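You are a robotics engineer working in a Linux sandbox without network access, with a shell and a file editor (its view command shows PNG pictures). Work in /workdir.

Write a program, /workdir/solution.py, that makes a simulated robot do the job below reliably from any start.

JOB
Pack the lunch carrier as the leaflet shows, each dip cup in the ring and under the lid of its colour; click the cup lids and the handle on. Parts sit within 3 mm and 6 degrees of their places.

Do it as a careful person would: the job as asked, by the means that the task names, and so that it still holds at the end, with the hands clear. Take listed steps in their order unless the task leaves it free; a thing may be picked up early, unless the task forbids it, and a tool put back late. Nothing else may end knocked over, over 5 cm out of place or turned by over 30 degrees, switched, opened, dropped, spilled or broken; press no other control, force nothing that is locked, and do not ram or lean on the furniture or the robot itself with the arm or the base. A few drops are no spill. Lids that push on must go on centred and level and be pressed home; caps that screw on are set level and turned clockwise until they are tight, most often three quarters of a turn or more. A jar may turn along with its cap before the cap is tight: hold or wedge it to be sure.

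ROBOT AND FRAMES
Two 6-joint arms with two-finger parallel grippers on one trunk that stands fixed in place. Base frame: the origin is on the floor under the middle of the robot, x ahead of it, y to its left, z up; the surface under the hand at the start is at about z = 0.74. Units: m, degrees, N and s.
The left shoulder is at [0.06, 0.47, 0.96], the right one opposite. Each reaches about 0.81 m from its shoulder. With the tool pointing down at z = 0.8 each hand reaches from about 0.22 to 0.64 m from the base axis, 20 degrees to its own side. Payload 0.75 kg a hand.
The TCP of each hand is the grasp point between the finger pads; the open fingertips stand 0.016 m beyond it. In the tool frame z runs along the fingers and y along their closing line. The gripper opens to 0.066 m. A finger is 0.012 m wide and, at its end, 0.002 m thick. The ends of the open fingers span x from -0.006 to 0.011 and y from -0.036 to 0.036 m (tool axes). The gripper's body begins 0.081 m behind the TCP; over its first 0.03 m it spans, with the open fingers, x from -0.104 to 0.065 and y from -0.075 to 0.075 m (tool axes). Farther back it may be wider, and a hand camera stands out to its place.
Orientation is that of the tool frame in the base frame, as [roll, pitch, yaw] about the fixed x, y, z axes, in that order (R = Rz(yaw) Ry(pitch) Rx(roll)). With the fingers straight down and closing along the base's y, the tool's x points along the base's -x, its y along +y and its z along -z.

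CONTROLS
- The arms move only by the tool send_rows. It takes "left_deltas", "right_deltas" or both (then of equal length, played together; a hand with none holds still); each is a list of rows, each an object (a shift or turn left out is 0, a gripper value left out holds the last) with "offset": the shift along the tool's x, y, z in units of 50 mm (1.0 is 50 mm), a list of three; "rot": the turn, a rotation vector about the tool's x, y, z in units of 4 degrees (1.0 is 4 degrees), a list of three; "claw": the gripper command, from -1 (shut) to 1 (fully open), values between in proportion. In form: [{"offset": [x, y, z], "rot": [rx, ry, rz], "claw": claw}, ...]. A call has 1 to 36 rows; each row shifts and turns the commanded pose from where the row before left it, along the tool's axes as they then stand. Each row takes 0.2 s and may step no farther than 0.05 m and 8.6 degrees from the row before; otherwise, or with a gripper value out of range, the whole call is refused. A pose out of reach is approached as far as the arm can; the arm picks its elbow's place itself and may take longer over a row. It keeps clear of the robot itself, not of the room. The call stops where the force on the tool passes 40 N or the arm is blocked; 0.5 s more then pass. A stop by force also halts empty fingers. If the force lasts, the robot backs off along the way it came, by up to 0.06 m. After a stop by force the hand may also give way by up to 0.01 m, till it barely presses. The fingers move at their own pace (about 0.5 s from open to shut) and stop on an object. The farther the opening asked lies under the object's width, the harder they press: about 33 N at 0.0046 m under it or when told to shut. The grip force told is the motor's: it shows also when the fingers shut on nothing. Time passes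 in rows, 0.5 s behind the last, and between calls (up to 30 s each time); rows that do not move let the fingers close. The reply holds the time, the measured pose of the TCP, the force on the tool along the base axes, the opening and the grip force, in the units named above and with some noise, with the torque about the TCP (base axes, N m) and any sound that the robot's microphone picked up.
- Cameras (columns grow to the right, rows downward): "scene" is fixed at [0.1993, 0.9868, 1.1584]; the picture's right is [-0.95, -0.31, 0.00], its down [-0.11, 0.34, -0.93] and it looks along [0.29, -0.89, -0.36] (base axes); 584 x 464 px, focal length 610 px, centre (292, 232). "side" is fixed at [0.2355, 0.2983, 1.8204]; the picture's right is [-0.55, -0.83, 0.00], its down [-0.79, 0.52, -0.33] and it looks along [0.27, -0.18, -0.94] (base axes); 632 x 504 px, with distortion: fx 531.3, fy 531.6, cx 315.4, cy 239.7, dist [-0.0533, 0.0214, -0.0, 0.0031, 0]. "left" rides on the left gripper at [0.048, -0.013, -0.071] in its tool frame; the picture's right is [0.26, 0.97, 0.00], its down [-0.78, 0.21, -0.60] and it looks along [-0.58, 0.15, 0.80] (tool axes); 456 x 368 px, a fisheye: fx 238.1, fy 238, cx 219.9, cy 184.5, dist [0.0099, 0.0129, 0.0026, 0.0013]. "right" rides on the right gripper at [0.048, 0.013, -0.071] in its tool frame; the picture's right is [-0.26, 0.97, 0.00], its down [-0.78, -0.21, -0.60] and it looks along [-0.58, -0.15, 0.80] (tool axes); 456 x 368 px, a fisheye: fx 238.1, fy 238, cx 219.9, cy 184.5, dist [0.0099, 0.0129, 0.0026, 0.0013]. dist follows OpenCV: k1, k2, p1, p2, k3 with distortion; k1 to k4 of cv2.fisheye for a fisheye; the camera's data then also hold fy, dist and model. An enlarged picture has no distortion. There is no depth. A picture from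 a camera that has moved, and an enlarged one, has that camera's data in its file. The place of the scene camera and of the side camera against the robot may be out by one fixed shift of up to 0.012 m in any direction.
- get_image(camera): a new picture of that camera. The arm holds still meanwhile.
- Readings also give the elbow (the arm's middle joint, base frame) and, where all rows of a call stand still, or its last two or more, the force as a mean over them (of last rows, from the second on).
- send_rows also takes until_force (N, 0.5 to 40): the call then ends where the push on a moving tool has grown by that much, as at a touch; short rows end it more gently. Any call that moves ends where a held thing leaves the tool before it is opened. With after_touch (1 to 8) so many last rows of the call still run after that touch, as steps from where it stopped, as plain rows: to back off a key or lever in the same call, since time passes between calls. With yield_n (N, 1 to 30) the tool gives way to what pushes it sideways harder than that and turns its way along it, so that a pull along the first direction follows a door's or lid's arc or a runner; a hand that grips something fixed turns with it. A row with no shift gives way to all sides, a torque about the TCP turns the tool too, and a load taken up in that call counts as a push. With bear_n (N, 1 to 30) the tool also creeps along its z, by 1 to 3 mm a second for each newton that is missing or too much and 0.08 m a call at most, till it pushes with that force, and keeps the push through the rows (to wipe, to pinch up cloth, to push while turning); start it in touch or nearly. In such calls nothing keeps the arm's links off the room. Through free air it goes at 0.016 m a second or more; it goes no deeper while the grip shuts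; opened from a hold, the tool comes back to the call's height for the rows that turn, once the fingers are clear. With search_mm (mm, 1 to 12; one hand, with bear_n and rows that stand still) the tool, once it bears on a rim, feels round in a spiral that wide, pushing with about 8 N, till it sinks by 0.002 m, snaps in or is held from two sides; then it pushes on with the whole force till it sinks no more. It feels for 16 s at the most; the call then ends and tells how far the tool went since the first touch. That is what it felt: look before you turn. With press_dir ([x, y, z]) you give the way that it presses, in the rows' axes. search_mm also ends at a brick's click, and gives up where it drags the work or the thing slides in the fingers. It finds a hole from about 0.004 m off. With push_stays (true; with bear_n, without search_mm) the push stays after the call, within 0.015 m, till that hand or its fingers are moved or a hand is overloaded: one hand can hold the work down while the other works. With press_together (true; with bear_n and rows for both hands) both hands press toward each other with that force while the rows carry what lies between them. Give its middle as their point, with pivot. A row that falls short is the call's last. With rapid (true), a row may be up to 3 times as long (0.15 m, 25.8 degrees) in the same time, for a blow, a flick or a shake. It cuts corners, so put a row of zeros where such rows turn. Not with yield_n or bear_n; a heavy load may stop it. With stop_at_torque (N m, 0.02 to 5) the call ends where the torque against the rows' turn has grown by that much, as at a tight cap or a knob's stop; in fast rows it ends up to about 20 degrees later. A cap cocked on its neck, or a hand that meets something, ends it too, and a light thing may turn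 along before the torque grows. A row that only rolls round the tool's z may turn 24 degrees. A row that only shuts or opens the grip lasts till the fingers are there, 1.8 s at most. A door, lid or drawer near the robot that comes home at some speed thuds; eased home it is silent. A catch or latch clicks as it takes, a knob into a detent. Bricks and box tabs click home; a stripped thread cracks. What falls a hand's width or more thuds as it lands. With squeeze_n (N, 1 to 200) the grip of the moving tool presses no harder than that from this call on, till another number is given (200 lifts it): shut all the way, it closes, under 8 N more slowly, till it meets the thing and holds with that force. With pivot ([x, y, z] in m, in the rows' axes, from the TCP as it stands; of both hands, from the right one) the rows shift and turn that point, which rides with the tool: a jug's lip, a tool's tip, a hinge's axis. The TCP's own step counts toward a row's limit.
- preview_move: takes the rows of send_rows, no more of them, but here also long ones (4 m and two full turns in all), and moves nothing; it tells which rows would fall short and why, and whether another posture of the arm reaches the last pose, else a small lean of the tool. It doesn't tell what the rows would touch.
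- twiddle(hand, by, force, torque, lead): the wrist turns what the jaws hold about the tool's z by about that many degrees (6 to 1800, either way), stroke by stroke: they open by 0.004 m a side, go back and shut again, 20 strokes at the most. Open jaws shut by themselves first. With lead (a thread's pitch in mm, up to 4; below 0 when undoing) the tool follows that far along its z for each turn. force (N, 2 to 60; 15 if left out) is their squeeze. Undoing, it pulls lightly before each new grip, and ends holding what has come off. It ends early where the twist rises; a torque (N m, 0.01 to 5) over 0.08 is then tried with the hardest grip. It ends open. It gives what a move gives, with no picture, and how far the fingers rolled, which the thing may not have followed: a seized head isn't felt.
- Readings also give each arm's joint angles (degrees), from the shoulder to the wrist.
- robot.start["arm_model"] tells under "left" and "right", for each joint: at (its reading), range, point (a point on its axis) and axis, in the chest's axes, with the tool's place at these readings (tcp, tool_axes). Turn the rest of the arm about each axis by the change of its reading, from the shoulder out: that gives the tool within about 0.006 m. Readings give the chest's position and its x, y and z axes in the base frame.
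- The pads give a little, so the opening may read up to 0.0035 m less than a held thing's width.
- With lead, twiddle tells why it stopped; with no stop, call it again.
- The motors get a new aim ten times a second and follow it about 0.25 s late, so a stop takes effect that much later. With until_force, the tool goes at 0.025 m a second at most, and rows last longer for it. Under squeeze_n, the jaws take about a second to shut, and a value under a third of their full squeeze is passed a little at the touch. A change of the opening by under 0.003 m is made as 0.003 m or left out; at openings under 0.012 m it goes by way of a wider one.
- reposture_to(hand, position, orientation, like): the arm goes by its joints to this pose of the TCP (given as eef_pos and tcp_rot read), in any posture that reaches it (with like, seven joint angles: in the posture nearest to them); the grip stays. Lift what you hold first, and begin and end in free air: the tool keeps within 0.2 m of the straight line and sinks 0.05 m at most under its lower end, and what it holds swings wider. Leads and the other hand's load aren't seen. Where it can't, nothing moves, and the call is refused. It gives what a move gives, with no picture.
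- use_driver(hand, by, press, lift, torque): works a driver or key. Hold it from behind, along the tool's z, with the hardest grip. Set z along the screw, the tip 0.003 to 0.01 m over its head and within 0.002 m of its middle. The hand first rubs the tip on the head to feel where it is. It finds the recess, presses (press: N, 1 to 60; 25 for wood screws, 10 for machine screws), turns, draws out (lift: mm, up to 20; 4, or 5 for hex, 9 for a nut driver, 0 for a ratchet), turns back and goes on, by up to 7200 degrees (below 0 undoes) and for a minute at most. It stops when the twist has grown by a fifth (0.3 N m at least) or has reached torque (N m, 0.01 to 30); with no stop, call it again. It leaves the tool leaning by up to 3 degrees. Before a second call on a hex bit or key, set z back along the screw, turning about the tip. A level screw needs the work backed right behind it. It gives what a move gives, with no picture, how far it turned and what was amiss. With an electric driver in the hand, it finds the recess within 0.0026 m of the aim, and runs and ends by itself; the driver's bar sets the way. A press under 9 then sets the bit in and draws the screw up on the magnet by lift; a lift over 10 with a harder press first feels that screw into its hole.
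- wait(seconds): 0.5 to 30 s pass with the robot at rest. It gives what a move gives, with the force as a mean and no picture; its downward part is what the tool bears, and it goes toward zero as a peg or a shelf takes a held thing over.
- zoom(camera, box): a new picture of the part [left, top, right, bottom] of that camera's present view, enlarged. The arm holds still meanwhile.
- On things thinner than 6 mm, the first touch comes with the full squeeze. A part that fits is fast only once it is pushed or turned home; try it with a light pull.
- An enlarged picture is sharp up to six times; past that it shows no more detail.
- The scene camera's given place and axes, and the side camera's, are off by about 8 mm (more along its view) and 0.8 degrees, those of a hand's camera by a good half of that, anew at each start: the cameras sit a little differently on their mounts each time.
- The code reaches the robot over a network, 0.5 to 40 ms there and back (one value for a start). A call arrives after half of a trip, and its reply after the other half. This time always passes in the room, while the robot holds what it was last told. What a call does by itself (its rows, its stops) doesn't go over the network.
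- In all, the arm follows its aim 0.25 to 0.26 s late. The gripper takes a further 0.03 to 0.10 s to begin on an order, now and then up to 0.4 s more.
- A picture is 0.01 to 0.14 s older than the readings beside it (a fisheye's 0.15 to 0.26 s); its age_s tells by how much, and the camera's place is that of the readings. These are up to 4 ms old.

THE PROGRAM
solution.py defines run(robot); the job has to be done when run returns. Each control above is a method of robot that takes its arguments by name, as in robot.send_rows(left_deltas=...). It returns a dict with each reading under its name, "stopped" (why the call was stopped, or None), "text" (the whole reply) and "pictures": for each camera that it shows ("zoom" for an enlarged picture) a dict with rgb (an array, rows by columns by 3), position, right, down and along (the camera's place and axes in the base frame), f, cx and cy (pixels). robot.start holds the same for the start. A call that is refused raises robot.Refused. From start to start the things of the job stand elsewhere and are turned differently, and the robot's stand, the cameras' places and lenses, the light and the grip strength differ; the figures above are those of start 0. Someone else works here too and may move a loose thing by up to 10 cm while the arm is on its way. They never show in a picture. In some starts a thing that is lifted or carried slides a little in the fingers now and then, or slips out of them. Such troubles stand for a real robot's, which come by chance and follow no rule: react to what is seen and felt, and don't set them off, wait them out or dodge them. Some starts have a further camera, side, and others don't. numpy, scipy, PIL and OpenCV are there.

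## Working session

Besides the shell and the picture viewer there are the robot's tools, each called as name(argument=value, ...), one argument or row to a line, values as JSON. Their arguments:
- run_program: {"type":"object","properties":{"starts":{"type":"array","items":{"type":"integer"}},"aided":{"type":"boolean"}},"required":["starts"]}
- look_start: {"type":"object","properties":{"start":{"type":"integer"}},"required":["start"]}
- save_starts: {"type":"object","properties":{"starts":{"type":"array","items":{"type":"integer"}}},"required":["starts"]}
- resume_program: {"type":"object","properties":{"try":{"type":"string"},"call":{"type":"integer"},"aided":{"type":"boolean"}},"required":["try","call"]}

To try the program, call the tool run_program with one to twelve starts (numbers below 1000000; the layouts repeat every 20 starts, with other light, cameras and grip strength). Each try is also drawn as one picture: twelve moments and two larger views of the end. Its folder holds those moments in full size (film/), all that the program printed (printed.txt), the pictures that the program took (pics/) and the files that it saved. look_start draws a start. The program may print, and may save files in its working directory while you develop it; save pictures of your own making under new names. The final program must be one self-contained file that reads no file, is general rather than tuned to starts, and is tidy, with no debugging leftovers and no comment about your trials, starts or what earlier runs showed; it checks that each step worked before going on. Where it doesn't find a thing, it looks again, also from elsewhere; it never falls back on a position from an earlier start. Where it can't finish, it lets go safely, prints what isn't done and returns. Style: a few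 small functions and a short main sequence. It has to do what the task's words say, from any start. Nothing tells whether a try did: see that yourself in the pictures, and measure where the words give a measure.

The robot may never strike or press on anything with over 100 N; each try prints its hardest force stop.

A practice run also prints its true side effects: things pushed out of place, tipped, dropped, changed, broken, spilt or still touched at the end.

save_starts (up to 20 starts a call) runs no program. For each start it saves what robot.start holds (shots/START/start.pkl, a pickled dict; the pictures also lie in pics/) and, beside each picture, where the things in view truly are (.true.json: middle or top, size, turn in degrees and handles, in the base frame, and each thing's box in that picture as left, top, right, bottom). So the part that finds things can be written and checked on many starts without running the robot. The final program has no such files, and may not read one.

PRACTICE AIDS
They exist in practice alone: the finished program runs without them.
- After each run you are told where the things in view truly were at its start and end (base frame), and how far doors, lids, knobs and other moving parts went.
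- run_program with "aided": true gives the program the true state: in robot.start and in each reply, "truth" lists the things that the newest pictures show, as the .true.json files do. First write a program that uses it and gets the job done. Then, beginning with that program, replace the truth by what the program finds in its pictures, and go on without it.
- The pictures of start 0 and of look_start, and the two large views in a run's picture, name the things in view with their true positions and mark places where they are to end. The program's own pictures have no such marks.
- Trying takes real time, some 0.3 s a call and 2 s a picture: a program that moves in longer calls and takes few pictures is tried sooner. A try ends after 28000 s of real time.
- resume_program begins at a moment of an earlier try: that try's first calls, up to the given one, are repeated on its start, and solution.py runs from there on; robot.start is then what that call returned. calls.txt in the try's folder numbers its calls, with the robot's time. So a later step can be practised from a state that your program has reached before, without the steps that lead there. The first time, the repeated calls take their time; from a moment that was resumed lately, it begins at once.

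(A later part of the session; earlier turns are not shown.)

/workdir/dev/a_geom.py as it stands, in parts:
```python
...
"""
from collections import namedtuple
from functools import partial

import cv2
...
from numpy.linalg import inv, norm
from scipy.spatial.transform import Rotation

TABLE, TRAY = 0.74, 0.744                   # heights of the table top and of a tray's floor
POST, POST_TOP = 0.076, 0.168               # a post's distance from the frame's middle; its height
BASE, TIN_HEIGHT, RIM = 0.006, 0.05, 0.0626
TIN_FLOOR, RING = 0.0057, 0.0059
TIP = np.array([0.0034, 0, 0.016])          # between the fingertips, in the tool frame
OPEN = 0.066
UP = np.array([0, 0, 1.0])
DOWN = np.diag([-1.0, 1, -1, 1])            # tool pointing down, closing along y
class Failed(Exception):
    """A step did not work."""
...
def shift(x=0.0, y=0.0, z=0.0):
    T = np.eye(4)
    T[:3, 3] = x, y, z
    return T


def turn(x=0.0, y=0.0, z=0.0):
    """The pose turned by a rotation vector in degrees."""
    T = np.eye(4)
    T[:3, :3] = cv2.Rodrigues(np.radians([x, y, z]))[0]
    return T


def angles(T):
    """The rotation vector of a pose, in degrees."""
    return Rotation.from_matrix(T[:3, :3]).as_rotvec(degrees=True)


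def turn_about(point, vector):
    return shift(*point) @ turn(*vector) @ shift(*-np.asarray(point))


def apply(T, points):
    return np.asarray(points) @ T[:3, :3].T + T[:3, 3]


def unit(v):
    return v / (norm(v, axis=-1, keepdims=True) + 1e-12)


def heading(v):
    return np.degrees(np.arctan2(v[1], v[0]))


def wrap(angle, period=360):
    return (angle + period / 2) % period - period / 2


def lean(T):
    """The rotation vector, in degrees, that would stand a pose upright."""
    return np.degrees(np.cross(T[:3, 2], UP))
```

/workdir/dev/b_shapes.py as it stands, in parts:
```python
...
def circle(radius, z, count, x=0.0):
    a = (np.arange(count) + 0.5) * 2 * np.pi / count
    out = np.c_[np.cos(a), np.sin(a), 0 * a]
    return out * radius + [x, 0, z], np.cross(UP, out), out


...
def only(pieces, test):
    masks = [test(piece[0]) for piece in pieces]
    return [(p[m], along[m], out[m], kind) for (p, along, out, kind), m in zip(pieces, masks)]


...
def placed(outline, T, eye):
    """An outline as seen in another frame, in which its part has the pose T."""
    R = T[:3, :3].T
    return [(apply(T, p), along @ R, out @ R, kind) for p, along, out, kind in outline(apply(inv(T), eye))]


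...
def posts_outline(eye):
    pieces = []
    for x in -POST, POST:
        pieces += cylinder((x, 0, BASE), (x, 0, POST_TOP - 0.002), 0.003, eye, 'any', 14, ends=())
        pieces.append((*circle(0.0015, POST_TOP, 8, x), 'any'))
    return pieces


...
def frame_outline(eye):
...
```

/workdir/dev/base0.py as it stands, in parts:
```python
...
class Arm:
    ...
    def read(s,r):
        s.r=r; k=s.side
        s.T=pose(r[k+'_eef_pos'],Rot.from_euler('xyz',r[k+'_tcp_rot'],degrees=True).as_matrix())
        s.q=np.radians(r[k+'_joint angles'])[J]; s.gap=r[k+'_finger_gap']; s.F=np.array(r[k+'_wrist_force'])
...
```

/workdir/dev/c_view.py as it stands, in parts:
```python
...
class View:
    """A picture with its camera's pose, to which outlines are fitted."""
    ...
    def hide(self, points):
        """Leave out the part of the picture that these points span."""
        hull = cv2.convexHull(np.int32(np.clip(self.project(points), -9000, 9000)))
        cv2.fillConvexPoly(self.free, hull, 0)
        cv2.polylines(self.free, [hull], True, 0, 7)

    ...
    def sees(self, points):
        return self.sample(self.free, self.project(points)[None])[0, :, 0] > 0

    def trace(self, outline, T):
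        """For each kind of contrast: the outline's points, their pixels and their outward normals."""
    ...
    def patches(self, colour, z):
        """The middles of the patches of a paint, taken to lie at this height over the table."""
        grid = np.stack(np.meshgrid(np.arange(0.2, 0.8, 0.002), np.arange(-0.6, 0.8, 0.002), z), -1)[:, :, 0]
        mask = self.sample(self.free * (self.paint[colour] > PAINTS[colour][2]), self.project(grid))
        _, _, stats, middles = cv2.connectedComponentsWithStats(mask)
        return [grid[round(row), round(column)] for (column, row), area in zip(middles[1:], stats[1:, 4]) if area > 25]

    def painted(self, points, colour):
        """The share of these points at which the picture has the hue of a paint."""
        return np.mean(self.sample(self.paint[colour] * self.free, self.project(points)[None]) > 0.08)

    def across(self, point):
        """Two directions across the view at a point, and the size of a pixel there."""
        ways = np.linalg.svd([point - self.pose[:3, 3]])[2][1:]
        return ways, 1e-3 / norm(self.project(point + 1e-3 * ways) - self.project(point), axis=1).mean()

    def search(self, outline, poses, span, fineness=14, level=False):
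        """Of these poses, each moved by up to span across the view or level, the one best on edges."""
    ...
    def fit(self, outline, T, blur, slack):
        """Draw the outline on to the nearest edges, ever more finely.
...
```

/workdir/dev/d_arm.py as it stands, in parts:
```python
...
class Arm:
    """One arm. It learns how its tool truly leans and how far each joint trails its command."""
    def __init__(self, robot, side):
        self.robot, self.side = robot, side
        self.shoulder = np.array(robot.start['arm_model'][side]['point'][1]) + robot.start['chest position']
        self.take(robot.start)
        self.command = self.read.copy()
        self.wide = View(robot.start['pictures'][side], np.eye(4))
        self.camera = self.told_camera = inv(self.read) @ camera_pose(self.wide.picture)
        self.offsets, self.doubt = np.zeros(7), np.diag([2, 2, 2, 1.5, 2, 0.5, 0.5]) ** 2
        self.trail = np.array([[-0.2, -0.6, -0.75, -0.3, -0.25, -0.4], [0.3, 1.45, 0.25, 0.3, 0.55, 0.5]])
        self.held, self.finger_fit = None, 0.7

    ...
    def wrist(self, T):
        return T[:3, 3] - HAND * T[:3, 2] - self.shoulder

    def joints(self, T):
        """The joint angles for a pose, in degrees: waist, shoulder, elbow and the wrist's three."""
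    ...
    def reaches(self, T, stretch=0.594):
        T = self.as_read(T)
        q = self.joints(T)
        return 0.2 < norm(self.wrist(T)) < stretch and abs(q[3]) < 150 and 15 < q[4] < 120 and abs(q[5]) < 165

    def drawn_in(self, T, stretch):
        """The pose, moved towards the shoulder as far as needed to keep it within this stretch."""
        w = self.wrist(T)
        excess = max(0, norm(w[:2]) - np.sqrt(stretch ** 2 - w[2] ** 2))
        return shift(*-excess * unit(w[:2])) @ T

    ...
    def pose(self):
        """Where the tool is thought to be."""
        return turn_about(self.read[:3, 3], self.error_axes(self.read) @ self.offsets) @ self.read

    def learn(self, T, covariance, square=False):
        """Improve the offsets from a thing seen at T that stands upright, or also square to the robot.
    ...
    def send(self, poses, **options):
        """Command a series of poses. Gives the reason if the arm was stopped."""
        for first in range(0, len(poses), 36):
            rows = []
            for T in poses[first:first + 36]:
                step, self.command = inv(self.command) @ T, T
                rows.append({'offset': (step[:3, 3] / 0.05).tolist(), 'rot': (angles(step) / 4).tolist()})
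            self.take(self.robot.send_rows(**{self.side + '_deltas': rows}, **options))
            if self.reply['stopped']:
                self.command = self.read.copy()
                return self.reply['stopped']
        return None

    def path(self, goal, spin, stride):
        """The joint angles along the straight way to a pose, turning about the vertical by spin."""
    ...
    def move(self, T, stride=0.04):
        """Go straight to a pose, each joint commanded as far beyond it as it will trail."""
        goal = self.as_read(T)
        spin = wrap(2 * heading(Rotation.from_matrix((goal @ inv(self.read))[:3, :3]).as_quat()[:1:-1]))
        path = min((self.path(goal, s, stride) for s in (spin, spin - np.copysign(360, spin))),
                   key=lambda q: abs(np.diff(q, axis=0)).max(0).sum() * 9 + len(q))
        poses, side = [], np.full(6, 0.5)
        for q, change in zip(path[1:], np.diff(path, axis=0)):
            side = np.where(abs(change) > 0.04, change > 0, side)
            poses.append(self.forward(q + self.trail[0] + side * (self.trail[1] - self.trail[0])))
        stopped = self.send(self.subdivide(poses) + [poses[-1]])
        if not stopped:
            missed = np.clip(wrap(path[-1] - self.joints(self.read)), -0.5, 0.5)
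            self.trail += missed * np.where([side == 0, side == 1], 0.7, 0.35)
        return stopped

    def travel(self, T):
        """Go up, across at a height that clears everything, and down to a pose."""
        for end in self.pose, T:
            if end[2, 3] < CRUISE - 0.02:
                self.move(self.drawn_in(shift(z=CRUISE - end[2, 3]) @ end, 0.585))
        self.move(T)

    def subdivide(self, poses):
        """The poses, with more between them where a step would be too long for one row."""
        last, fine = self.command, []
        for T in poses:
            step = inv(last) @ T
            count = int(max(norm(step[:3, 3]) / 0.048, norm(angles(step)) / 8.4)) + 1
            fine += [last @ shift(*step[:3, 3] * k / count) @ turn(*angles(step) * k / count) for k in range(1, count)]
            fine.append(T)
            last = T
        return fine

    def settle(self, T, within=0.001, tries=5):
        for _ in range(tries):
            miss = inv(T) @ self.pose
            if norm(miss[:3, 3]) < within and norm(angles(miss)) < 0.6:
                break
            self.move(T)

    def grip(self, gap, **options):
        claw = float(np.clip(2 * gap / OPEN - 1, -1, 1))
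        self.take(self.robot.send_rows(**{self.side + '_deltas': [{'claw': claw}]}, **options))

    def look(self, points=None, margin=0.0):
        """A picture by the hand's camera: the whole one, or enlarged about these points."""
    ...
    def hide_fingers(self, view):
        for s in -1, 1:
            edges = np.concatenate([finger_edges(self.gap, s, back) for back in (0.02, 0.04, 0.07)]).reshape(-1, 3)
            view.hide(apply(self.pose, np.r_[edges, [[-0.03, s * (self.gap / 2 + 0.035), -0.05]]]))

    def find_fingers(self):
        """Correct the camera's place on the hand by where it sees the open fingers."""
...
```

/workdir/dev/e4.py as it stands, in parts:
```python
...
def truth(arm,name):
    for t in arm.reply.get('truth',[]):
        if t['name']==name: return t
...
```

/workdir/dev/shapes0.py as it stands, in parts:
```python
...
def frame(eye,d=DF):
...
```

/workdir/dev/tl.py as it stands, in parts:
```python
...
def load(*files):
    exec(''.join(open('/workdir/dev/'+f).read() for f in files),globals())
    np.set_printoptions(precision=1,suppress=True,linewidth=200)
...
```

```bash
cd /workdir; cat > dev/e_world.py <<'E'


# ---------------------------------------------------------------- the parts

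def pinch(point, yaw=0, tilt=0):
    """The tool with its fingertips at a point, leaning towards its camera's side by tilt."""
    return shift(*point) @ turn(z=yaw) @ turn(y=-tilt) @ DOWN @ shift(*-TIP)


@dataclass
class Part:
    outline: callable
    radius: float = 0.0
    colour: str = None
    paint: tuple = (0, 0)           # radius and height of a circle on which the colour shows
    key: callable = None            # a round piece of the outline, for a quick search
    grasps: list = None             # poses of the tool in the part's frame
    width: float = 0.0              # between the fingers
    squeeze: float = 200
    symmetry: int = 15              # a turn by so many degrees leaves it the same
    distance: float = 0.15          # of the camera, for a close look


COLOURS = 'red', 'yellow', 'green'
LYING = shift(z=0.0095) @ turn(x=90) @ shift(z=-0.053)          # the handle on its side
TILTS = 0, 12, 24, 36
POST_GRASPS = [pinch((POST, 0, 0.128), side + a, tilt) for side in (90, -90) for a in (0, -30, 30) for tilt in TILTS]
RIM_GRASPS = [turn(z=a) @ pinch((0, 0.063, 0.033), side, tilt)
              for a in (0, -20, 20, -40, 40) for side in (0, 180) for tilt in TILTS]
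BAR_GRASPS = [turn_about(0.053 * UP, (roll, 0, 0)) @ pinch((0, 0, 0.046), side)
              for roll in (0, -15, 15, -30, 30, -45, 45, -90, 90) for side in (0, 180)]
PARTS = {
    'left tray': Part(tray_outline),
    'right tray': Part(tray_outline),
    'frame': Part(frame_outline, 0.07, None, (0, 0.06), disc_outline, POST_GRASPS, 0.006, 200, 180, 0.27),
    'lid': Part(lid_outline, 0.064, 'blue', (0.045, 0.01), None, [pinch(0.02 * UP, 0, tilt) for tilt in (*TILTS, 45)],
                0.024, distance=0.2),
    'handle': Part(handle_outline, 0.085, 'wood', (0.003, 0.053), None, BAR_GRASPS, 0.018, 200, 180, 0.22),
}
for c in 'blue', 'red', 'yellow':
    PARTS[c + ' tin'] = Part(partial(tin_outline, c), 0.07, c, (0.0636, 0.025), rim_outline, RIM_GRASPS, 0.003, 200, 180, 0.23)
for c in COLOURS:
    PARTS[c + ' cup'] = Part(partial(cup_outline, c), 0.017, c, (0.0168, 0.018), None,
                             [pinch(0.014 * UP, 0, tilt) for tilt in TILTS[1:]], 0.0337, 10)
    PARTS[c + ' cap'] = Part(partial(cap_outline, c), 0.02, c, (0.01, 0.0105), None,
                             [pinch(0.002 * UP, 0, tilt) for tilt in TILTS[1:]], 0.039, 20)
LOOSE = list(PARTS)
PARTS.update({c + ' ring': Part(partial(ring_outline, c), 0.021, c, (0.0196, RING)) for c in COLOURS})


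def outline_points(outline, T, eye=UP * 9):
    return np.concatenate([piece[0] for piece in placed(outline, T, eye)])


def turned(name, T):
    """The poses that a part at T may equally be said to have."""
    return [T @ turn(z=a) for a in range(0, 360, PARTS[name].symmetry)]


def stood(T):
    """The pose made upright, about a point a little above its foot."""
    return turn_about(apply(T, 0.025 * UP), lean(T)) @ T


# ---------------------------------------------------------------- finding the parts

LOOKOUTS = {'left': [(0.34, 0.26), (0.46, 0.3), (0.56, 0.36), (0.36, 0.08), (0.34, 0.52), (0.48, 0.56), (0.48, 0.16)],
            'right': [(0.34, -0.1), (0.46, -0.15), (0.55, -0.25), (0.32, -0.3), (0.44, -0.36), (0.28, 0.02)]}


def guesses(view, name):
    """The poses at which a part may lie in a wide picture, the likeliest first."""
    part, found = PARTS[name], []
    floor = TRAY if part.colour else TABLE
    if part.colour and not part.key:
        rests, yaws = ([np.eye(4), LYING, turn(z=180) @ LYING], range(0, 180, 6)) if name == 'handle' else ([np.eye(4)], [0])
        for rest in rests:
            for x, y, _ in view.patches(part.colour, floor + apply(rest, part.paint[1] * UP)[2]):
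                poses = [shift(x, y, floor) @ turn(z=a) @ rest for a in yaws]
                found.append(view.search(part.outline, poses, 0.008 if name == 'handle' else 0.016, level=True))
    else:
        spots = np.array([(x, y, floor) for x in np.arange(0.28, 0.7, 0.1) for y in np.arange(-0.4, 0.7, 0.1)])
        for spot in spots[view.sees(spots)]:
            T, _, score = view.search(part.key or part.outline, [shift(*spot)], 0.06, 25 if part.key else 10, True)
            if score > 0.3:
                poses = [T @ turn(z=a) for a in (range(0, 180, 5) if part.key else range(-8, 9, 2))]
                found.append(view.search(part.outline, poses, 0.003 if part.key else 0.02, 4, True))
    distinct = []
    for T, _, score in sorted(found, key=lambda f: -f[2]):
        if score > 0.3 and all(norm(T[:2, 3] - other[:2, 3]) > 0.02 for other in distinct):
            distinct.append(T)
    return distinct


def has_colour(view, name, T):
    part = PARTS[name]
    if not part.colour:
        return True
    points = apply(T, circle(*part.paint, 60)[0])
    return view.painted(points[np.argsort(norm(points - view.pose[:3, 3], axis=1))[:12]], part.colour) > 0.55


def examine(arm, name, T, span, identify=False):
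    """Look closely at a resting part expected within span of T. Gives its pose, or None."""
    part = PARTS[name]
    view = arm.look(outline_points(part.outline, T), span + 0.004)
    seen, quality, covariance = view.locate(part.outline, [T], span)
    shown = view.sees(outline_points(part.outline, seen, view.pose[:3, 3])).mean()
    if quality < (0.5 if name == 'handle' else 0.62) or shown < 0.6 or abs(seen[2, 3] - T[2, 3]) > 0.015:
        return None
    if identify and not has_colour(view, name, seen):
        return None
    if part.key or 'tray' in name:
        seen = arm.learn(seen, covariance, 'tray' in name)
    return seen if name == 'handle' else stood(seen)


class Bench:
    """The two arms, and where the parts were last seen."""

    def __init__(self, robot):
        self.left, self.right = self.arms = Arm(robot, 'left'), Arm(robot, 'right')
        self.places, self.stack = {}, []

    def other(self, arm):
        return self.right if arm is self.left else self.left

    def taken(self, T):
        """Whether a known part already stands at this place."""
        return any(norm(T[:2, 3] - place[:2, 3]) < 0.8 * PARTS[name].radius
                   for name, place in self.places.items() if name != 'handle')

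    def scan(self, arm, names):
        """Look for these parts from where the arm is."""
        if arm.finger_fit < 0.8:
            arm.find_fingers()
        wide = arm.look()
        for name in names:
            wide.pose = arm.pose @ arm.camera
            if 'tray' in name:
                tried = [T for T in guesses(wide, name) if (T[1, 3] > 0.1) == name.startswith('left')]
            else:
                tried = [T for T in guesses(wide, name) if not self.taken(T)]
            for T in tried[:3]:
                seen = examine(arm, name, T, 0.006, identify=True)
                if seen is not None:
                    self.places[name] = seen
                    break

    def find(self, arm, names):
        """Look for these parts from one place after another, till all are found."""
        self.other(arm).park()
        for x, y in LOOKOUTS[arm.side]:
            missing = [name for name in names if name not in self.places]
            if missing or arm.finger_fit < 0.8:
                arm.travel(shift(x, y, 1.05) @ DOWN)
                self.scan(arm, missing)

    def survey(self):
        left = ['left tray', 'frame', 'blue tin', 'red tin', 'red cap'] + [c + ' cup' for c in COLOURS]
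        self.find(self.left, left)
        self.find(self.right, [name for name in LOOSE if name not in left])

    def locate(self, name):
        for arm in self.arms if name not in self.places else ():
            self.find(arm, [name])
        if name not in self.places:
            raise Failed(f'the {name} was not found')
        return self.places[name]
E
cat > dev/f_plan.py <<'E'


# ---------------------------------------------------------------- planning

HAND_POINTS = np.array([[0, -0.075, -0.081], [0, 0.075, -0.081], [0, -0.075, -0.11], [0, 0.075, -0.11], [0, 0, -0.1],
                        [0.065, 0, -0.071], [-0.104, 0, -0.11], [-0.104, 0, -0.15], [-0.05, 0, -0.13], TIP,
                        *(circle(0.045, z, 8)[0][k] for z in (-0.15, -0.2, -0.25) for k in range(8))])


def clearance(T, gap, points):
    """How far these points and the table lie outside a hand at T."""
    x, y, z = apply(inv(T), points).T
    back, y = TIP[2] - z, abs(y)
    fingers = [y - gap / 2 - 0.002 - np.minimum(0.44 * back, 0.03), x - 0.0083 - 0.2 * back, -0.0015 - 0.35 * back - x, -back]
    rail = [y - 0.075, abs(x) - 0.03, 0.095 - back]
    cameras = [y - 0.035, x - 0.065, -0.104 - x, 0.085 - back]
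    outside = np.min([np.max(box + [back - top], 0) for box, top in ((fingers, 0.1), (rail, 0.25), (cameras, 0.17))])
    return min(outside, apply(T, HAND_POINTS)[:, 2].min() - TABLE + 0.008)


def strain(arm, T, lift, gap, obstacles):
    """How awkward a pose is for an arm; infinite where it, or the pose so much higher, is out of reach."""
    if not arm.reaches(T) or not arm.reaches(shift(z=lift) @ T):
        return np.inf
    twist = abs(arm.joints(T)[[3, 5]]).max()
    return 100 * norm(arm.wrist(T)) + 0.1 * max(0, twist - 100) + 4000 * max(0, 0.008 - clearance(T, gap, obstacles))


def layout(bench):
    """The trays' middles, the middle of the gap between them, and the x of the table's near edge."""
    trays = np.array([bench.locate(side + ' tray')[:3, 3] for side in ('left', 'right')])
    return trays, trays.mean(0), trays[:, 0].mean() - 0.215


def obstacles(bench, *ignored):
    """Points on the parts as they stand, and on the leaflet behind the trays."""
    gap = layout(bench)[1]
    points = [[gap + (0.2 + 0.42 * z, y, z) for y in np.arange(-0.2, 0.21, 0.02) for z in np.arange(0, 0.27, 0.02)]]
    for name, T in bench.places.items():
        if name not in ignored:
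            points += [outline_points(PARTS[name].outline, T), T[None, :3, 3][:int(PARTS[name].radius > 0)]]
    return np.concatenate(points)


def plan(bench, name, goals, lift, *ignored):
    """The least awkward way to bring a part to one of these poses: (arm, its pose, grasp, goal), or None."""
    part, points, ways = PARTS[name], obstacles(bench, name, *ignored), []
    starts = turned(name, bench.locate(name))
    for arm in bench.arms:
        for grasp in part.grasps:
            put = [strain(arm, goal @ grasp, lift, part.width + 0.007, points) for goal in goals]
            if min(put) < np.inf:
                take = [strain(arm, T @ grasp, 0.04, part.width + 0.016, points) for T in starts]
                start = starts[np.argmin(take)]
                slant = np.degrees(np.arccos(np.clip([-grasp[2, 2], -(start @ grasp)[2, 2]], -1, 1))).mean()
                ways.append((min(put) + min(take) + slant, arm, start, grasp, goals[np.argmin(put)]))
    cost, *way = min(ways, key=lambda w: w[0], default=[np.inf])
    return way if cost < np.inf else None


def free_spots(bench, name, room, cost):
    """Level places for a part with so much room around it, the cheapest first."""
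    trays, gap, edge = layout(bench)
    grid = np.array([(x, y) for x in np.arange(0.25, gap[0] + 0.15, 0.01) for y in np.arange(-0.3, 0.5, 0.01)])
    grid = grid[grid[:, 0] > edge + PARTS[name].radius + 0.015]
    space = cKDTree(obstacles(bench, name)[:, :2]).query(grid)[0] - PARTS[name].radius
    on_tray = (abs(grid[:, None] - trays[:, :2]) < (0.17, 0.155)).all(2).any(1)
    costs = cost(grid) + 10 * np.maximum(0, room - space)
    return [shift(*grid[k], TRAY if on_tray[k] else TABLE) for k in np.argsort(costs) if space[k] > 0.005]


def reach(arm, spots):
    return norm(spots - arm.shoulder[:2], axis=1)


def lookout(eye, target, avoided):
    """A pose from which a hand sees a target between its fingers, clear of these points."""
    ray, options = unit([-0.018, 0, -0.016] - eye.camera[:3, 3]), []
    for swing, tilt, distance in product((0, -15, 15, -30, 30), (0, -10, 10, 20), (0.27, 0.3, 0.34)):
        T = (shift(*target) @ turn(z=swing - np.copysign(90, eye.shoulder[1])) @ turn(y=-tilt) @ DOWN
             @ shift(*-(eye.camera[:3, 3] + distance * ray)))
        if eye.reaches(T):
            crowding = 2000 * max(0, 0.04 - clearance(T, OPEN, avoided))
            options.append((0.5 * abs(swing) + abs(tilt) + 300 * distance + crowding, T))
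    if not options:
        raise Failed('the carrier cannot be watched')
    return min(options, key=lambda o: o[0])[1]
E
cat > dev/g_steps.py <<'E'


# ---------------------------------------------------------------- handling

def pick_up(bench, arm, name, T, grasp):
    part = PARTS[name]
    bench.other(arm).park()
    arm.grip(OPEN)
    hover = T @ grasp
    ahead = arm.camera[:3, 3] + part.distance * np.array([-0.28, 0, 0.96])
    hover[:3, 3] = apply(T, part.paint[1] * UP) - hover[:3, :3] @ (ahead * [1, 0, 1])
    arm.travel(arm.drawn_in(hover, 0.59))
    del bench.places[name]
    T = examine(arm, name, T, 0.02)
    if T is None:
        raise Failed(f'the {name} is not where it was')
    arm.move(T @ grasp @ shift(z=-0.05))
    arm.grip(part.width + 0.016)
    T, quality, _ = arm.look(outline_points(part.outline, T), 0.006).refine(part.outline, T, 0.002)
    if quality < 0.45:
        raise Failed(f'the {name} has moved')
    bench.places[name] = T
    arm.settle(T @ grasp @ shift(z=-0.03 if name != 'frame' else -0.045))
    arm.move(T @ grasp, 0.01)
    arm.settle(T @ grasp, 0.0015, 1)
    arm.grip(0, squeeze_n=part.squeeze)
    if not part.width - min(0.005, 0.6 * part.width) < arm.gap < part.width + 0.004:
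        raise Failed(f'the fingers missed the {name}')
    arm.load, arm.held = name, inv(arm.pose) @ T
    arm.move(shift(z=0.04) @ arm.pose, 0.012)


def let_go(arm):
    arm.grip(arm.gap + 0.009)
    arm.load = None
    arm.move(arm.pose @ shift(z=-0.05), 0.015)


def set_down(bench, arm, goal):
    name = arm.load
    arm.travel(shift(z=0.03) @ goal @ inv(arm.held))
    arm.move(shift(z=-0.002) @ goal @ inv(arm.held), 0.008)
    bench.places[name] = goal
    let_go(arm)


def shift_to(bench, name, goals):
    """Put a part at the first of these places that an arm can bring it to."""
    for goal in goals:
        way = plan(bench, name, turned(name, goal), 0.03)
        if way:
            arm, start, grasp, goal = way
            pick_up(bench, arm, name, start, grasp)
            return set_down(bench, arm, goal)
    raise Failed(f'the {name} is out of reach')


def fetch(bench, name, goals, lift, *ignored):
    """Bring a part to so far above one of its goals; by way of a spot between the arms, if need be."""
    way = plan(bench, name, goals, lift, *ignored)
    if not way:
        cost = lambda spots: np.maximum(reach(bench.left, spots), reach(bench.right, spots) - 0.03)
        shift_to(bench, name, free_spots(bench, name, 0.04, cost)[:60:4])
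        way = plan(bench, name, goals, lift, *ignored)
    if not way:
        raise Failed(f'no arm can bring the {name} to its place')
    arm, start, grasp, goal = way
    pick_up(bench, arm, name, start, grasp)
    arm.travel(shift(z=lift) @ goal @ inv(arm.held))
    return arm, goal


def steer(arm, eye, goal, within=0.0008, tries=4):
    """Bring the held part to a pose, as a camera sees it. Gives by how much it misses."""
    for _ in range(tries):
        arm.move(goal @ inv(arm.held), 0.012)
        miss = inv(goal) @ track(arm, eye, 0.004)[0]
        if norm(miss[:2, 3]) < within and abs(miss[2, 3]) < 0.002 and norm(angles(miss)) < 1.2:
            break
    return miss


def track(arm, eye, span):
    """Measure where the held part is. Gives its pose and the view."""
    outline, T = PARTS[arm.load].outline, arm.pose @ arm.held
    view = eye.look(outline_points(outline, T), span + 0.006)
    arm.hide_fingers(view)
    seen, quality, _ = view.locate(outline, [T], span)
    if quality < 0.5:
        raise Failed(f'the {arm.load} is not seen in the hand')
    arm.held = inv(arm.pose) @ seen
    return seen, view


# ---------------------------------------------------------------- the steps of the leaflet

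def place_frame(bench):
    """Stand the frame where both arms can work on it, with its posts in line with the robot's x."""
    cost = lambda spots: 4 * np.maximum(0, reach(bench.left, spots) - 0.535) + reach(bench.right, spots)
    spots = [T for T in free_spots(bench, 'frame', 0.012, cost) if T[2, 3] == TABLE]
    shift_to(bench, 'frame', spots[:40:4])
    bench.stack = ['frame']


def stack_outline(top, eye):
    """The frame's posts with the top tin on them, or the empty frame."""
    if top == 'frame':
        return frame_outline(eye)
    posts = only(posts_outline(eye), lambda p: p[:, 2] > SEATS[top] + 0.045)
    return posts + placed(PARTS[top].outline, shift(z=SEATS[top]), eye)


def see_stack(bench, eye, arm, span):
    """Measure where the frame stands, past the part that an arm holds over it."""
    outline = partial(stack_outline, [name for name in bench.stack if name == 'frame' or 'tin' in name][-1])
    view = eye.look(outline_points(outline, bench.places['frame']), span + 0.004)
    arm.hide_fingers(view)
    if arm.load:
        view.hide(outline_points(PARTS[arm.load].outline, arm.pose @ arm.held, view.pose[:3, 3]))
    F, quality, covariance = view.locate(outline, [bench.places['frame'] @ turn(z=a) for a in (0, -3, 3)], span)
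    if quality < 0.5:
        raise Failed('the frame is not where it was')
    return F, covariance


def watch(bench, arm, goal):
    """Bring the other hand's camera to where it sees both posts and the part held over them."""
    eye = bench.other(arm)
    hand = np.concatenate([apply(T, HAND_POINTS) for T in (arm.pose, goal @ inv(arm.held))])
    eye.grip(OPEN)
    eye.travel(lookout(eye, apply(bench.places['frame'], 0.15 * UP), hand))
    track(arm, eye, 0.02)
    F = stood(eye.learn(*see_stack(bench, eye, arm, 0.02)))
    track(arm, eye, 0.012)
    return eye, F


def thread_tin(bench, name):
    seat = SEATS[name]
    tips = POST_TOP - seat - 0.0334
    arm, goal = fetch(bench, name, turned(name, bench.places['frame'] @ shift(z=seat)), tips + 0.05)
    eye, F = watch(bench, arm, goal)
    goal = F @ inv(bench.places['frame']) @ goal
    steer(arm, eye, shift(z=tips + 0.04) @ goal, 0.002)
    steer(arm, eye, shift(z=tips + 0.008) @ goal)
    for height in *np.arange(tips - 0.012, 0.005, -0.035), 0.004, -0.003, -0.008:
        miss = steer(arm, eye, shift(z=height) @ goal, tries=1)
    let_go(arm)
    bench.places[name] = goal
    bench.stack.append(name)
    eye.park()


SEATS = {'blue tin': BASE, 'red tin': BASE + 0.05, 'yellow tin': BASE + 0.1}


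def steps(bench):
    yield bench.survey
    yield partial(place_frame, bench)
    for name in SEATS:
        yield partial(thread_tin, bench, name)
E
python - <<'E'
s=open('/workdir/dev/a_geom.py').read()
s=s.replace("from collections import namedtuple\nfrom functools import partial\n","from dataclasses import dataclass\nfrom functools import partial\nfrom itertools import product\n")
s=s.replace("from scipy.spatial.transform","from scipy.spatial import cKDTree\nfrom scipy.spatial.transform")
open('/workdir/dev/a_geom.py','w').write(s)
s=open('/workdir/dev/c_view.py').read()
s=s.rstrip('\n')+'''

    def refine(self, outline, T, slack):
        """Correct a pose that is nearly known, from as much of the outline as is in view."""
        return self.fit(outline, T, slack / self.across(T[:3, 3])[1] / 2, (slack, slack, slack, 0.5, 0.5, 1))


'''
open('/workdir/dev/c_view.py','w').write(s)
s=open('/workdir/dev/d_arm.py').read()
s=s.replace("self.held, self.finger_fit = None, 0.7","self.finger_fit = 0.7\n        self.load = self.held = None        # the name of the part in the fingers; its pose in the tool frame")
s=s.replace('''        """Command a series of poses. Gives the reason if the arm was stopped."""''','''        """Command a series of poses."""''')
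s=s.replace('''                return self.reply['stopped']
        return None
''','''                raise Failed(f"the {self.side} arm stopped: {self.reply['stopped']}")
''')
s=s.replace('''        stopped = self.send(self.subdivide(poses) + [poses[-1]])
        if not stopped:
            missed = np.clip(wrap(path[-1] - self.joints(self.read)), -0.5, 0.5)
            self.trail += missed * np.where([side == 0, side == 1], 0.7, 0.35)
        return stopped
''','''        self.send(self.subdivide(poses) + [poses[-1]])
        missed = np.clip(wrap(path[-1] - self.joints(self.read)), -0.5, 0.5)
        self.trail += missed * np.where([side == 0, side == 1], 0.7, 0.35)
''')
s=s.replace('''    def subdivide(''','''    def park(self):
        T = shift(0.3, np.copysign(0.38, self.shoulder[1]), 1.05) @ DOWN
        if norm(self.read[:3, 3] - T[:3, 3]) > 0.02:
            self.travel(T)

    def subdivide(''')
open('/workdir/dev/d_arm.py','w').write(s)
E
cat > dev/z_dbg.py <<'E'


# ================= development harness
import pickle,time,sys,traceback,os
np.set_printoptions(precision=1,suppress=True,linewidth=220)
TRUE={'left tray':'rice and adobo tray','right tray':'carrier lid tray','frame':'carrier frame','lid':'carrier lid','handle':'carrier handle','blue tin':'blue rice tin','red tin':'red adobo tin','yellow tin':'yellow dip tin',**{c+' cup':c+' dip cup' for c in COLOURS},**{c+' cap':c+' cup lid' for c in COLOURS}}
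class Dbg: calls=0; t=0; n=0; fits=[]; truth={}; out=None; cur=None
def log(*a):
    if Dbg.out is None: Dbg.out=open('log.txt','w')
    print(f'[{Dbg.calls} {Dbg.t:.0f}s]',*a,file=Dbg.out,flush=True)
class Rob:
    def __init__(s,r): s.r=r; s.start=r.start; s.Refused=r.Refused
    def __getattr__(s,k):
        def f(**kw):
            Dbg.calls+=1; r=getattr(s.r,k)(**kw); Dbg.t=r.get('t',Dbg.t)
            for t in r.get('truth',[]): Dbg.truth[t['name']]=t
            for key in r:
                if 'sound' in key and r[key]: log('   SOUND',r[key])
            if r.get('stopped'): log('   STOPPED',r['stopped'])
            if Dbg.n<0: log(r['text'])
            return r
        return f
def pz(T): return f'{T[:3,3]*1e3} yaw {heading(T[:,0]):.1f} lean {lean(T)[:2]}'
def tru(name):
    t=Dbg.truth.get(TRUE.get(name))
    return f"| true {np.array(t['centre'])*1e3} yaw {t['yaw']} tilt {t['tilt']} foot {t['foot_top_z']}" if t else ''
def caller(skip=('locate','refine','fit','_fit','_move','settle','travel','f','wrapper')):
    f=sys._getframe(2); names=[]
    while f and len(names)<2:
        if f.f_code.co_name not in skip: names.append(f)
        f=f.f_back
    return names
_f=View.fit
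def _fit(self,outline,T,blur,slack):
    r=_f(self,outline,T,blur,slack); c=caller(); loc=c[0].f_locals
    name=loc.get('name') or getattr(loc.get('arm'),'load',None) or ''
    if c[0].f_code.co_name=='see_stack': name='frame'
    Dbg.n+=1
    log(f'  fit#{Dbg.n} {c[0].f_code.co_name}<{c[1].f_code.co_name} {name} q {r[1]:.2f} {pz(r[0])} moved {(r[0][:3,3]-T[:3,3])*1e3} sd {np.sqrt(np.diag(r[2]))[:3]*1e3}',tru(name))
    im=self.picture['rgb'].copy(); im[self.free==0]=im[self.free==0]//2+np.uint8([0,0,50])
    for k,_,px,n in self.trace(outline,r[0]):
        for p in px:
            if abs(p).max()<3000: cv2.circle(im,tuple(int(v) for v in np.round(p*16)),12,(0,255,255),-1,cv2.LINE_AA,4)
    cv2.putText(im,f'{Dbg.n} {c[0].f_code.co_name} {name} {r[1]:.2f}',(3,14),0,.5,(255,0,255),1,cv2.LINE_AA)
    cv2.imwrite(f'f{Dbg.n:04d}.jpg',im[...,::-1],[1,88])
    Dbg.fits.append(dict(n=Dbg.n,call=Dbg.calls,who=c[0].f_code.co_name,name=name,pose=self.pose,free=np.packbits(self.free),T0=T,T=r[0],q=r[1],cov=r[2],pic={k:v for k,v in self.picture.items() if k!='rgb'},jpg=cv2.imencode('.jpg',self.picture['rgb'],[1,95])[1]))
    return r
View.fit=_fit
_m=Arm.move
def _move(self,T,*a,**k):
    try: _m(self,T,*a,**k)
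    finally:
        c=caller(); log(f' move {self.side[0]} {c[0].f_code.co_name} to {T[:3,3]*1e3} miss {(self.pose[:3,3]-T[:3,3])*1e3} {norm(angles(inv(T)@self.pose)):.1f}deg q {self.joints(self.read)[3:].round()} F {self.force} gap {self.gap*1e3:.1f}')
Arm.move=_move
_g=Arm.grip
def _grip(self,*a,**k): _g(self,*a,**k); log(f' grip {self.side[0]} {a} gap {self.gap*1e3:.1f} force',self.reply[self.side+'_gripper_force'])
Arm.grip=_grip
_p=plan
def plan(bench,name,goals,*a):
    t=time.process_time(); w=_p(bench,name,goals,*a)
    log(f'plan {name} {time.process_time()-t:.1f}s',w and f'{w[0].side} start {pz(w[1])} grasp {w[2][:3,3]*1e3} axis {w[2][:3,2].round(2).tolist()} goal {pz(w[3])} clear {clearance(w[1]@w[2],PARTS[name].width+.016,obstacles(bench,name,*a[1:]))*1e3:.0f} {clearance(w[3]@w[2],PARTS[name].width+.007,obstacles(bench,name,*a[1:]))*1e3:.0f}'); return w
def save(bench,k):
    pickle.dump(dict(calls=Dbg.calls,places=bench.places,stack=bench.stack,k=k,arms=[{a:v for a,v in arm.__dict__.items() if a not in('robot','wide','reply')}|{'pic':arm.wide.picture} for arm in bench.arms]),open(f'state{k}.pkl','wb'))
def restore(robot,f):
    S=pickle.load(open(f,'rb')); bench=Bench.__new__(Bench); bench.places,bench.stack=S['places'],S['stack']; arms=[]
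    for d in S['arms']:
        a=Arm.__new__(Arm); a.__dict__.update(d); a.robot=robot; a.wide=View(d['pic'],np.eye(4)); a.reply=robot.start; arms.append(a)
    bench.left,bench.right=bench.arms=tuple(arms); Dbg.calls=S['calls']; return bench,S['k']
def run(robot):
    robot=Rob(robot); bench,first=restore(robot,RESUME) if RESUME else (Bench(robot),0)
    try:
        for k,step in enumerate(steps(bench)):
            if k<first: continue
            if k>=LAST: break
            log(f'STEP {k}',getattr(step,'func',step).__name__,getattr(step,'args',[0])[1:],f'cpu {time.process_time():.0f}'); save(bench,k)
            step()
        save(bench,k+1); log('END')
    except Exception as e:
        log('ERROR',traceback.format_exc()); print('step',k,repr(e))
    pickle.dump(Dbg.fits,open('fits.pkl','wb'))
E
cat > dev/mk.sh <<'E'
#!/bin/bash
# mk.sh [state file|None] [last step]
cd /workdir/dev; cat a_geom.py b_shapes.py c_view.py d_arm.py e_world.py f_plan.py g_steps.py z_dbg.py $3 > ../solution.py
if [ -n "$1" ] && [ "$1" != None ]; then echo "RESUME='/workdir/runs/$1'" >> ../solution.py; python -c "import pickle;print('call',pickle.load(open('/workdir/runs/$1','rb'))['calls'])"; else echo "RESUME=None" >> ../solution.py; fi
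echo "LAST=${2:-99}" >> ../solution.py; cd /tmp; python -c "import sys;sys.path.insert(0,'/workdir');import solution"
E
chmod +x dev/mk.sh; dev/mk.sh
```

```text
(no output)
```

run_program(
  starts=[0],
  aided=true,
)

```text
start 0: the program ran to its end; ended at 251 s after 207 calls; force stops 0; side effects: none; picture: runs/010_start0/film.png
truly, at the start (base frame, m): carrier frame middle [0.491, 0.145, 0.824], turned -113.0 degrees; blue rice tin middle [0.45, 0.48, 0.769], turned -90.0 degrees; red adobo tin middle [0.61, 0.48, 0.769], turned -90.0 degrees; yellow dip tin middle [0.433, -0.064, 0.769], turned 90.0 degrees; red dip cup middle [0.631, 0.297, 0.757], turned 140.0 degrees; yellow dip cup middle [0.386, 0.337, 0.757], turned 89.0 degrees; green dip cup middle [0.558, 0.357, 0.757], turned 140.0 degrees; carrier lid middle [0.595, -0.09, 0.759], turned 1.0 degrees; red cup lid middle [0.453, 0.353, 0.749], turned 71.0 degrees; yellow cup lid middle [0.6, -0.322, 0.745], turned 6.0 degrees; green cup lid middle [0.673, -0.237, 0.749], turned -16.0 degrees; carrier handle middle [0.475, -0.24, 0.775], turned 0.0 degrees; carrier lid tray middle [0.53, -0.14, 0.748], turned -90.0 degrees; rice and adobo tray middle [0.53, 0.43, 0.746], turned -90.0 degrees
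truly, at the end (base frame, m): carrier frame middle [0.39, 0.09, 0.824], turned 1.0 degrees; blue rice tin middle [0.391, 0.089, 0.772], turned -179.0 degrees; red adobo tin middle [0.39, 0.091, 0.817], turned -179.0 degrees; yellow dip tin middle [0.39, 0.091, 0.862], turned -179.0 degrees; red dip cup middle [0.631, 0.297, 0.757], turned 140.0 degrees; yellow dip cup middle [0.386, 0.337, 0.757], turned 89.0 degrees; green dip cup middle [0.558, 0.357, 0.757], turned 140.0 degrees; carrier lid middle [0.595, -0.09, 0.759], turned 1.0 degrees; red cup lid middle [0.453, 0.353, 0.749], turned 71.0 degrees; yellow cup lid middle [0.6, -0.322, 0.745], turned 6.0 degrees; green cup lid middle [0.673, -0.237, 0.749], turned -16.0 degrees; carrier handle middle [0.475, -0.24, 0.775], turned 0.0 degrees; carrier lid tray middle [0.53, -0.14, 0.748], turned -90.0 degrees
```

```bash
cd /workdir/dev; wc -l *.py; cat mk.sh
```

```text
    74 a_geom.py
   149 b_shapes.py
    62 base0.py
   146 c_view.py
   190 d_arm.py
    23 e1.py
    35 e2.py
    21 e3.py
    45 e4.py
    10 e5.py
   169 e_world.py
    87 f_plan.py
    82 fit0.py
   161 g_steps.py
    16 lay.py
     7 load.py
   493 p1_core.py
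    84 shapes0.py
    23 t_cal.py
    22 t_log.py
    11 t_res.py
    28 t_survey.py
    22 tl.py
    19 view0.py
    80 z_dbg.py
  2059 total
#!/bin/bash
# mk.sh [state file|None] [last step]
cd /workdir/dev; cat a_geom.py b_shapes.py c_view.py d_arm.py e_world.py f_plan.py g_steps.py z_dbg.py $3 > ../solution.py
if [ -n "$1" ] && [ "$1" != None ]; then echo "RESUME='/workdir/runs/$1'" >> ../solution.py; python -c "import pickle;print('call',pickle.load(open('/workdir/runs/$1','rb'))['calls'])"; else echo "RESUME=None" >> ../solution.py; fi
echo "LAST=${2:-99}" >> ../solution.py; cd /tmp; python -c "import sys;sys.path.insert(0,'/workdir');import solution"
```

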